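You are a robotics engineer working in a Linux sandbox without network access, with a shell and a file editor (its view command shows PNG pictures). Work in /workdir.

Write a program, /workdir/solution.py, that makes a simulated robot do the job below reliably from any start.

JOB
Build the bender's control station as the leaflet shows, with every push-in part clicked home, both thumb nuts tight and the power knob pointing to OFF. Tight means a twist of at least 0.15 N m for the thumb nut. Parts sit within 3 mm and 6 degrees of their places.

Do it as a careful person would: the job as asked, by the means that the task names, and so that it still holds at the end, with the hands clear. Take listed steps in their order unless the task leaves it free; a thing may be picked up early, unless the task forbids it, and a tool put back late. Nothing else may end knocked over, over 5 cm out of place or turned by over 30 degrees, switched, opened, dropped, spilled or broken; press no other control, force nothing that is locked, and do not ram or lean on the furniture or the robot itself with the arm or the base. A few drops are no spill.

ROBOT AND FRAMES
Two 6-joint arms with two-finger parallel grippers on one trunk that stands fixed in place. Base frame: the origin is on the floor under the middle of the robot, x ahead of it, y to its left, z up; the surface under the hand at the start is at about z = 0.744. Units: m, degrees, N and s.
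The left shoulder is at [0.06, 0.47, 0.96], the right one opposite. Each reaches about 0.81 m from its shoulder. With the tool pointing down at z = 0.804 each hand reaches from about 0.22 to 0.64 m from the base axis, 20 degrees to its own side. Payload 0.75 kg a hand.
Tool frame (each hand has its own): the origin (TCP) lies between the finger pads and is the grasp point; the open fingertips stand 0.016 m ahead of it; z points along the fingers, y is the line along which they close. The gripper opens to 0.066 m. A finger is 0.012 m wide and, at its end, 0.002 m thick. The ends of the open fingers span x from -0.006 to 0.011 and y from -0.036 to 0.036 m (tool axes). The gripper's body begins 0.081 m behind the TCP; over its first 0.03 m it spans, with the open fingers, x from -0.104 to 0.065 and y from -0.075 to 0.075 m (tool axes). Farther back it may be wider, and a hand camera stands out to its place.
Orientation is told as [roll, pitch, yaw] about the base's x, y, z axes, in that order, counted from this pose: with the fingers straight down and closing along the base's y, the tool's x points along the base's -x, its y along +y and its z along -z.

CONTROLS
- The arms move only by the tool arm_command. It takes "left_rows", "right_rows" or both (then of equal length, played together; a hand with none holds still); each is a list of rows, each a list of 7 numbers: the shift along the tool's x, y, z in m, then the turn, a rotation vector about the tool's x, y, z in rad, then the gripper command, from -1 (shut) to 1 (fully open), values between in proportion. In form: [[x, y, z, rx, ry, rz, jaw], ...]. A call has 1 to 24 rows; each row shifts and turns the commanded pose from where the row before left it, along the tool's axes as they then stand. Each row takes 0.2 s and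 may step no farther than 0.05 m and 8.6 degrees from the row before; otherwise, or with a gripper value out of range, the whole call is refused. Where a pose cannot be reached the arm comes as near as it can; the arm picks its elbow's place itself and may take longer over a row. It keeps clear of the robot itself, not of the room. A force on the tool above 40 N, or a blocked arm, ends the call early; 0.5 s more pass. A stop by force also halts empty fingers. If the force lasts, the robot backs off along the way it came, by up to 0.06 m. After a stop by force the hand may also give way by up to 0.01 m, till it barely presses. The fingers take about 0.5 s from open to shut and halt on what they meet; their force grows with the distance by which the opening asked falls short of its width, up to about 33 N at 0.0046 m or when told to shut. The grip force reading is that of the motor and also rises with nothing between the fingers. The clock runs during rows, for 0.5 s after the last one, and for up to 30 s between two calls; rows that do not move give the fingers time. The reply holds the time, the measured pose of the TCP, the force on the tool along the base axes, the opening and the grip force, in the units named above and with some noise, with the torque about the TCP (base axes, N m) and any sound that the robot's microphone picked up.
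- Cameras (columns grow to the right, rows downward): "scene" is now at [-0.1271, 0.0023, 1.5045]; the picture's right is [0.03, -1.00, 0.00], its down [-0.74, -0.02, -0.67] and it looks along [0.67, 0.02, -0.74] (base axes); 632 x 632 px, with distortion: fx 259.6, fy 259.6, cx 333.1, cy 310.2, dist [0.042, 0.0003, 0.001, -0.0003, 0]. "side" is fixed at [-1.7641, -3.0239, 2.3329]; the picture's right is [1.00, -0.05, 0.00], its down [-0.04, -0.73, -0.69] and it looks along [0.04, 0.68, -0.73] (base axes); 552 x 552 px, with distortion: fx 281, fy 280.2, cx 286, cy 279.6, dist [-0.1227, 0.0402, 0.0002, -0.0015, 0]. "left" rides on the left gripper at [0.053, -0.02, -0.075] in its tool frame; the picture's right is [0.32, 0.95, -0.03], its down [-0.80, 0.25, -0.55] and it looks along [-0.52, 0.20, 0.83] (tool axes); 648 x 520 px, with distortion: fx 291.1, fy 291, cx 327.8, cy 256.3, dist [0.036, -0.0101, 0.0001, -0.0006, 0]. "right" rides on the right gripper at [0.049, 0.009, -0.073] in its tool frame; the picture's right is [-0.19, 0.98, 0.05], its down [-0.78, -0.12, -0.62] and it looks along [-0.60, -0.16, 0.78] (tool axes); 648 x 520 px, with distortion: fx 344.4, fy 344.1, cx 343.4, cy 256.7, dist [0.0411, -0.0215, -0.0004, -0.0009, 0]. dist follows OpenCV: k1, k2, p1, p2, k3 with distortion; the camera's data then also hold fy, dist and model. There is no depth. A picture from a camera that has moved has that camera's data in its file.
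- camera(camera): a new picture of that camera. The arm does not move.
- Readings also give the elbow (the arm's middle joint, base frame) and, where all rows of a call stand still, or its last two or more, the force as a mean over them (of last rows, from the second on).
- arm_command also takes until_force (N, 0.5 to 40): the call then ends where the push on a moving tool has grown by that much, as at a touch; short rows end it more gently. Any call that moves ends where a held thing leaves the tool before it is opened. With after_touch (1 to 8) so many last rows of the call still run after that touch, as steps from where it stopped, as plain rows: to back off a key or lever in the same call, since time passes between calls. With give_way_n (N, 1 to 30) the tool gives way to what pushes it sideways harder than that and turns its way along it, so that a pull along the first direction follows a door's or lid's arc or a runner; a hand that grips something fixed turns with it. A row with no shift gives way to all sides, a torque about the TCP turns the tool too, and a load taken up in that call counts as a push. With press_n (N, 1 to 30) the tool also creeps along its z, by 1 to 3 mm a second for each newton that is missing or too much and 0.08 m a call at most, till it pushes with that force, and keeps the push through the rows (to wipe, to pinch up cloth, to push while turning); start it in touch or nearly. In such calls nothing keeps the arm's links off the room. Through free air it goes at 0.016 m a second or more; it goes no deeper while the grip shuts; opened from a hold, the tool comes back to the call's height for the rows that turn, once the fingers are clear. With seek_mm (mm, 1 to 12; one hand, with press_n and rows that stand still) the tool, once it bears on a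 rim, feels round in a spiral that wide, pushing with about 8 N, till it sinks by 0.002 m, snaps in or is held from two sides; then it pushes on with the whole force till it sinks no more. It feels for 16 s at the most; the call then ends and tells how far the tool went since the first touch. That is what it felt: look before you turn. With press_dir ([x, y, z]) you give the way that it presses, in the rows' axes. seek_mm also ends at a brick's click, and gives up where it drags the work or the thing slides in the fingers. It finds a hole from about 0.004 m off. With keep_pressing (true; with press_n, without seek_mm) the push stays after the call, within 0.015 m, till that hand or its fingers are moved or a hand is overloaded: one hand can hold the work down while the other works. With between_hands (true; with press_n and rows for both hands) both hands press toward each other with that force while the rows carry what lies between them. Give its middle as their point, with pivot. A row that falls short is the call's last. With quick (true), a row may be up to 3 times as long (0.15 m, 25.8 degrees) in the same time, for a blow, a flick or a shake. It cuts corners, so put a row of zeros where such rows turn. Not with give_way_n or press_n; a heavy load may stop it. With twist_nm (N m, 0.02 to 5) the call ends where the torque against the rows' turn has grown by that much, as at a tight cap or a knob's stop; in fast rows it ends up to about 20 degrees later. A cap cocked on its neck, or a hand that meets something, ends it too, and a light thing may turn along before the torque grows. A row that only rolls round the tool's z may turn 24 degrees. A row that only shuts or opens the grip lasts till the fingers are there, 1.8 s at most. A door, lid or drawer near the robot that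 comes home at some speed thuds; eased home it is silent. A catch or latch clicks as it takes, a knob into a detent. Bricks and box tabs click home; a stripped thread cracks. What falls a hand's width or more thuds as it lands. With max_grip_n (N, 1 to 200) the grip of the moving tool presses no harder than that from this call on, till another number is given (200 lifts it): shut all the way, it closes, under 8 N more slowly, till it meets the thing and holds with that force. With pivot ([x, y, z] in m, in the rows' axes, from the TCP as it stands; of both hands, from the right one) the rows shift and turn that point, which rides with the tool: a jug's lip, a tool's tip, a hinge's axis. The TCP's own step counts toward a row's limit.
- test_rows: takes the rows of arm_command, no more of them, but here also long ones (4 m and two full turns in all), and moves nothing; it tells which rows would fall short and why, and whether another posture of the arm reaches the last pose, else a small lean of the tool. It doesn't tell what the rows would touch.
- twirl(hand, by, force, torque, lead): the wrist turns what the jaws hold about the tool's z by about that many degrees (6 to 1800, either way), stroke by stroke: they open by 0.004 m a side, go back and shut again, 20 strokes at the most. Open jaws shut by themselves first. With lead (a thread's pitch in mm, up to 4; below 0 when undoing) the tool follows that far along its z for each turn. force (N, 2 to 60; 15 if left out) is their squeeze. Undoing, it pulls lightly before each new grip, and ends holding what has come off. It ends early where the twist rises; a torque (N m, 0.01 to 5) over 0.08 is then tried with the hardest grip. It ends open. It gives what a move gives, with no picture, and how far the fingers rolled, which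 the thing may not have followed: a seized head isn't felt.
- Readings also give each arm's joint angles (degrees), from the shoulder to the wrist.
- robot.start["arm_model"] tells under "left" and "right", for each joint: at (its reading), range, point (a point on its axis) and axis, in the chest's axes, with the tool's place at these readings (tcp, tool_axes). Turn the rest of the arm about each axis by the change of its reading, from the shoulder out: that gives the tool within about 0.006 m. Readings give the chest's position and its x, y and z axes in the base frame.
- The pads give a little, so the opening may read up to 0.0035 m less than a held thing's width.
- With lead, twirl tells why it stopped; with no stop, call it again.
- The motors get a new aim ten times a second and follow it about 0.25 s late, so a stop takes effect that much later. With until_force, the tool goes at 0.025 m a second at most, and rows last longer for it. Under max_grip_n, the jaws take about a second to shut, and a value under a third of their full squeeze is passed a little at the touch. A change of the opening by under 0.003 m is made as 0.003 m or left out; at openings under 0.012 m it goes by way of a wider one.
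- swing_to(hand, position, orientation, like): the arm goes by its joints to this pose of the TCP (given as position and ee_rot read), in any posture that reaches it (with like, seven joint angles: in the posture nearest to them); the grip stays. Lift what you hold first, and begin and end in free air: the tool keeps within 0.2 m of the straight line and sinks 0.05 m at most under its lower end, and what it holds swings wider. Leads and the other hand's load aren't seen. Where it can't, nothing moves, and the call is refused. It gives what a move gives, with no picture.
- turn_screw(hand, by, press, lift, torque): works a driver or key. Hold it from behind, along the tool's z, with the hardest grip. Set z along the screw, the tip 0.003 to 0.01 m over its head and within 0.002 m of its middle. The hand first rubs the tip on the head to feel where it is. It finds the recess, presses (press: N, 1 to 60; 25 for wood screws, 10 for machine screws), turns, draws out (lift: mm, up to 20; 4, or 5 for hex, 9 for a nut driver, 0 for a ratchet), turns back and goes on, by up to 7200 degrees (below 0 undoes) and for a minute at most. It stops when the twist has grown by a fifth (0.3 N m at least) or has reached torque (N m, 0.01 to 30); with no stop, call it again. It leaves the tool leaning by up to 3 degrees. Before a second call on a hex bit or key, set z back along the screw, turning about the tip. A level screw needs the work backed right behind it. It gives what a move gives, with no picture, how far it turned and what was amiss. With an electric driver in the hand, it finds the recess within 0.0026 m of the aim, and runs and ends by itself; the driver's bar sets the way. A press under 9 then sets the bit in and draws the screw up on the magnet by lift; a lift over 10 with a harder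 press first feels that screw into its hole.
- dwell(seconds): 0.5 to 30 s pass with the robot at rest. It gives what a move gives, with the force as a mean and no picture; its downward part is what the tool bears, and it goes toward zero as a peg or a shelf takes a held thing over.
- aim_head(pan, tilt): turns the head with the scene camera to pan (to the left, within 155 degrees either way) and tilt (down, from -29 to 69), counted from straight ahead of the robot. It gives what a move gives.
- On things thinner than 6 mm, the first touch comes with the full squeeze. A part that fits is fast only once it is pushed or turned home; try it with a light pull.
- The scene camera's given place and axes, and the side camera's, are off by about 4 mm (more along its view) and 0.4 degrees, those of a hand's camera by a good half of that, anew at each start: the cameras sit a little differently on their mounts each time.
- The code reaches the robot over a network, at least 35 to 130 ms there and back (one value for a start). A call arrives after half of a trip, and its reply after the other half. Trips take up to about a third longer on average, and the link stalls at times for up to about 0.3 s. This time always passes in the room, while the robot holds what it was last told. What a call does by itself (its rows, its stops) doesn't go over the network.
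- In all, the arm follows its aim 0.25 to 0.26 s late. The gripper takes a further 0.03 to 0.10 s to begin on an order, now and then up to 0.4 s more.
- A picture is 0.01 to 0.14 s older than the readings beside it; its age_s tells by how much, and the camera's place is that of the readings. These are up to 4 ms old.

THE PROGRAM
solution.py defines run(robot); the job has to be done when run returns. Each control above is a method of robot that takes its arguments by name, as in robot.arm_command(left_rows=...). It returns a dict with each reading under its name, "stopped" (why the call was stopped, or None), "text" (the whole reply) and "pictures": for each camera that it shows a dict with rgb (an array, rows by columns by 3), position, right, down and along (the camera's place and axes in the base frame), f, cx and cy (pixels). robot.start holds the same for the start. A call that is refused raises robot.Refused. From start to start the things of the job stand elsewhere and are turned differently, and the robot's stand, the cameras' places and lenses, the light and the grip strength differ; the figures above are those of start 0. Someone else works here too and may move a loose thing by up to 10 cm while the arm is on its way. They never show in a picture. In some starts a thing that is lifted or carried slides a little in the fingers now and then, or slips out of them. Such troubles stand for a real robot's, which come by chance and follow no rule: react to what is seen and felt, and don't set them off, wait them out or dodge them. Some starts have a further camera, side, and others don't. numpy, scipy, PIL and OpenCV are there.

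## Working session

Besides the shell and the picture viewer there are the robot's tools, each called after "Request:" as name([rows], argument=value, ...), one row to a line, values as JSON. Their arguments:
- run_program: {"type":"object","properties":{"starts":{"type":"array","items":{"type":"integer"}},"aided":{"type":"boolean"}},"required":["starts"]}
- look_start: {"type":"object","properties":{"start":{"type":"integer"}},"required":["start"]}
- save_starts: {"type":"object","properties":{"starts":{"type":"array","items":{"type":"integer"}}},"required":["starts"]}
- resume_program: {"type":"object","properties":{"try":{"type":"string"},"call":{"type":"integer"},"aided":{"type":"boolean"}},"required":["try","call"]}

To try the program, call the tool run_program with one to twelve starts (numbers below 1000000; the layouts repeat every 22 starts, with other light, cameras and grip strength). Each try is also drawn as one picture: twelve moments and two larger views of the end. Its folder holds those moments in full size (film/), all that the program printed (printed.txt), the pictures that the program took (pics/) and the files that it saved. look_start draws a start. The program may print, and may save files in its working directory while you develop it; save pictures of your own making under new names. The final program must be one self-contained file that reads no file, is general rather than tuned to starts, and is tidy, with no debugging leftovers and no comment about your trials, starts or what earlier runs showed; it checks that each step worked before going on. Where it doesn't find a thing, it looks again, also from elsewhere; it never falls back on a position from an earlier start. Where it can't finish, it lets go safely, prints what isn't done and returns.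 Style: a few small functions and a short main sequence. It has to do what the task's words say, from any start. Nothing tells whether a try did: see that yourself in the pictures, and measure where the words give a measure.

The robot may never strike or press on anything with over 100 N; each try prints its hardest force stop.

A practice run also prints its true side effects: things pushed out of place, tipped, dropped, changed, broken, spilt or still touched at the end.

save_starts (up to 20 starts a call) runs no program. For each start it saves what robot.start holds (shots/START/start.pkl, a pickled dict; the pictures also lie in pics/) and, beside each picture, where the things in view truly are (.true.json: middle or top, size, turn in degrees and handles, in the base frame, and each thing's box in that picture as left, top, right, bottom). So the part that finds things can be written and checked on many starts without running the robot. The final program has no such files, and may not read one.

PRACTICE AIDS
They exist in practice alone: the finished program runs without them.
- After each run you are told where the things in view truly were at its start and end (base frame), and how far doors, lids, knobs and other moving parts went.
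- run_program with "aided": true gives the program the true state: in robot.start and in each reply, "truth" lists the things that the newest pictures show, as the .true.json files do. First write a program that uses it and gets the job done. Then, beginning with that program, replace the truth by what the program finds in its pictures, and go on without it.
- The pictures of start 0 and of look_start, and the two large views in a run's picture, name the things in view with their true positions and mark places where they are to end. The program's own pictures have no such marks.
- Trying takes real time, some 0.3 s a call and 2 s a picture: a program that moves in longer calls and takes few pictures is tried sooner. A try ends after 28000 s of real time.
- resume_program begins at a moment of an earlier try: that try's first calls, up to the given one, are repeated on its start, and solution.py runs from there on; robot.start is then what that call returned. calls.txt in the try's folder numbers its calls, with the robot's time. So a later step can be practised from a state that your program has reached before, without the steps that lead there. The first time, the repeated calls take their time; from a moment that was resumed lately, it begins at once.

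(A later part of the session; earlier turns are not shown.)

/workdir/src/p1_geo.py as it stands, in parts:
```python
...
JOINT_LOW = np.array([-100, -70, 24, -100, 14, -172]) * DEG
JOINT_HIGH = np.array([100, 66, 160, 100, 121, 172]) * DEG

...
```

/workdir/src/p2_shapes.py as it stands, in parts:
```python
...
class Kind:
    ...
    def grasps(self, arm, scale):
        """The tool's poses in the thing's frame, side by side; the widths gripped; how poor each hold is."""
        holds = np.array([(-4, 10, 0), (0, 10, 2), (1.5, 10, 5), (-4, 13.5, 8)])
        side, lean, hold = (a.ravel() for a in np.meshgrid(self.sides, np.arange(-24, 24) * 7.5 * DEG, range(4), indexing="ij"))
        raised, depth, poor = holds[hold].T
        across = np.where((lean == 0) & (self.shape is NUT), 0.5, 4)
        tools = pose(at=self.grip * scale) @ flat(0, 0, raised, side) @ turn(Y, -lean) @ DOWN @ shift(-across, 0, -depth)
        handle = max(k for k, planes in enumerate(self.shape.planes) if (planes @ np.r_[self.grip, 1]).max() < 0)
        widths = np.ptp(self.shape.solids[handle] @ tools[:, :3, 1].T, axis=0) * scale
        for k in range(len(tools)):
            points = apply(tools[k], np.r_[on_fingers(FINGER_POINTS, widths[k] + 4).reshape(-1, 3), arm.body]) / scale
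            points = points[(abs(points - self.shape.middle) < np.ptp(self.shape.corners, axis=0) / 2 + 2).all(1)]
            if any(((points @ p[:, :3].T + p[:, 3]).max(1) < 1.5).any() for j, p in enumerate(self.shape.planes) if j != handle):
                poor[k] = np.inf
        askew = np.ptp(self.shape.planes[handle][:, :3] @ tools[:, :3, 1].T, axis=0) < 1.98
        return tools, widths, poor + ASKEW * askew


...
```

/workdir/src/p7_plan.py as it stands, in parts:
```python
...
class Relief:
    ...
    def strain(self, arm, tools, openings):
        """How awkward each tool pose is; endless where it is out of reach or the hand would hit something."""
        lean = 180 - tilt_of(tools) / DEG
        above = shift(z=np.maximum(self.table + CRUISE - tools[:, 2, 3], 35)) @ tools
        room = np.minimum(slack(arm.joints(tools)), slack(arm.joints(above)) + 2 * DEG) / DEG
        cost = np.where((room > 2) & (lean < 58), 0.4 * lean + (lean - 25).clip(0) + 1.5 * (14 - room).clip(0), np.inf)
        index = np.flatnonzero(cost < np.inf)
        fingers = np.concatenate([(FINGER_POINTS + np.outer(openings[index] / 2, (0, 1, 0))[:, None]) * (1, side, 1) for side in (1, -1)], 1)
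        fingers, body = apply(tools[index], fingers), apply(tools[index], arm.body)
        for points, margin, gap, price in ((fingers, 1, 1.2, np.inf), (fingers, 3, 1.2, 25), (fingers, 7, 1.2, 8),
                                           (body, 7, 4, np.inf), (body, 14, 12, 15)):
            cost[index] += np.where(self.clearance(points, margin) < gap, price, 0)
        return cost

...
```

```bash
cut -c1-220 /workdir/runs/030_start48/dbg.txt
```

```text
[4] [-3, 55, 24, 0, 20, 0] [-2.98 54.62 22.87 -0.26 19.9   0.46] [-2.92 52.97 27.89 -0.84 18.54  1.01] [ 827.2 -510.  1107.9] [-8.1 -0.1 -1. ]
[5] [-3, 62, 20, 0, 20, 0] [-2.98 61.59 18.87 -0.26 19.9   0.46] [-3.43 61.91 19.95  0.78 19.84 -0.44] [ 843.5 -516.1 1050.4] [-9.7  0.  -0.7]
[6] [-3, 66, 18, 0, 20, 0] [-2.98 65.58 16.87 -0.26 19.9   0.46] [-3.29 66.45 17.1   0.03 20.05  0.16] [ 849.3 -515.3 1011.7] [-8.2  0.7  0.1]
[7] [-3, 68, 16, 0, 20, 0] [-2.98 67.58 14.87 -0.26 19.9   0.46] [-3.15 68.46 15.21  0.18 20.13 -0.11] [ 851.4 -513.4  999.9] [ 2.5 -0.4  1.9]
[8] [-3, 70, 14, 0, 20, 0] [-2.98 69.57 12.87 -0.26 19.9   0.46] [-3.09 68.65 17.03  0.03 18.12  0.16] [ 852.6 -512.7  988.4] [ 2.8 -0.7  0.1]
[9] [-3, 70, 20, 0, 20, 0] [-2.98 69.57 19.47 -0.26 19.9   0.46] [-2.88 68.32 21.52 -0.28 18.85  0.43] [ 848.5 -510.   952. ] [-0.6  0.3  2.7]
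[10] [-3, 72, 20, 0, 20, 0] [-2.98 71.57 19.47 -0.26 19.9   0.46] [-2.94 68.29 22.99  0.68 18.22 -0.22] [ 847.5 -509.7  942.1] [-5.1 -0.2  3.8]
[11]    >> right hand out of reach, approached as far as the arm can: row 3 (row 3: joint 2 at its end (1 is at the shoulder); short by 0.005 m and 1.0 degrees)
[11] [-3, 74, 20, 0, 15, 0] [-2.98 73.57 19.47 -0.26 14.9   0.46] [-3.01 68.33 24.79 -0.54 15.27  0.84] [ 848.3 -511.9  935.8] [-17.5   0.8   4.1]
[12] [-3, 77, 18, 0, 10, 0] [-2.98 76.57 16.87 -0.26  9.9   0.46] [-2.93 68.77 28.04 -0.06  7.17  0.59] [ 851.4 -510.5  929. ] [-3.6  1.   2.9]
[13] [-3, 60, 30, 0, 20, 0] [-2.98 57.35 29.47 -0.26 20.34  0.46] [-2.94 61.4  25.41 -0.47 25.09  0.75] [ 835.3 -510.5  993.3] [ 9.1  0.1 -1.4]
```

```bash
cd /workdir/src; sed -i 's/JOINT_HIGH = np.array(\[100, 66,/JOINT_HIGH = np.array([100, 70,/' p1_geo.py; sed -i 's/(-4, 13.5, 8)\]/(-4, 13.5, 8), (1.5, 14.5, 30)]/; s/range(4), indexing/range(5), indexing/' p2_shapes.py; sed -i 's/(lean < 58)/(lean < 62)/' p7_plan.py
cd ../dev; OMP_NUM_THREADS=1 python3 t5.py "(310,0,-90)" "(4,)" > /tmp/a & OMP_NUM_THREADS=1 python3 t5.py "(330,0,-90)" "(5,19)" >/tmp/b; wait; cat /tmp/a /tmp/b
```

```text
pilot bulb alone [inf 73.] [('lamp lens', array([624., -66., 759.]), array([inf, 93.]))]
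4 clear clear drag0 reL30 reL52*(300) reL0 fuL0 fuL8 fuR22 grR0 grR0 reR0 coL0 thL0 thL15*(193) thR15* thR0 NO(pilot bulb [667. -67. 758.]) laR30 poR15 grR0 blR38*(142) blR0 stR0 33s
5 clear drag25 reR15 reR15 fuR0 fuR0 fuL15 grR0 grR30 reR0 coL0 thL0 thL15*(202) thR15* thR0 piL0 laR0 poR0 grR0 blR0 stR8 22s
19 clear drag0 reR8 reR45*(160) reR0 fuR0 fuR0 fuR0 grR15 grR22 reL45*(282) reL8 coL0 thL0 thL15*(202) thR15* thR0 laR0 poL0 grR0 blL0 stR22 28s
```

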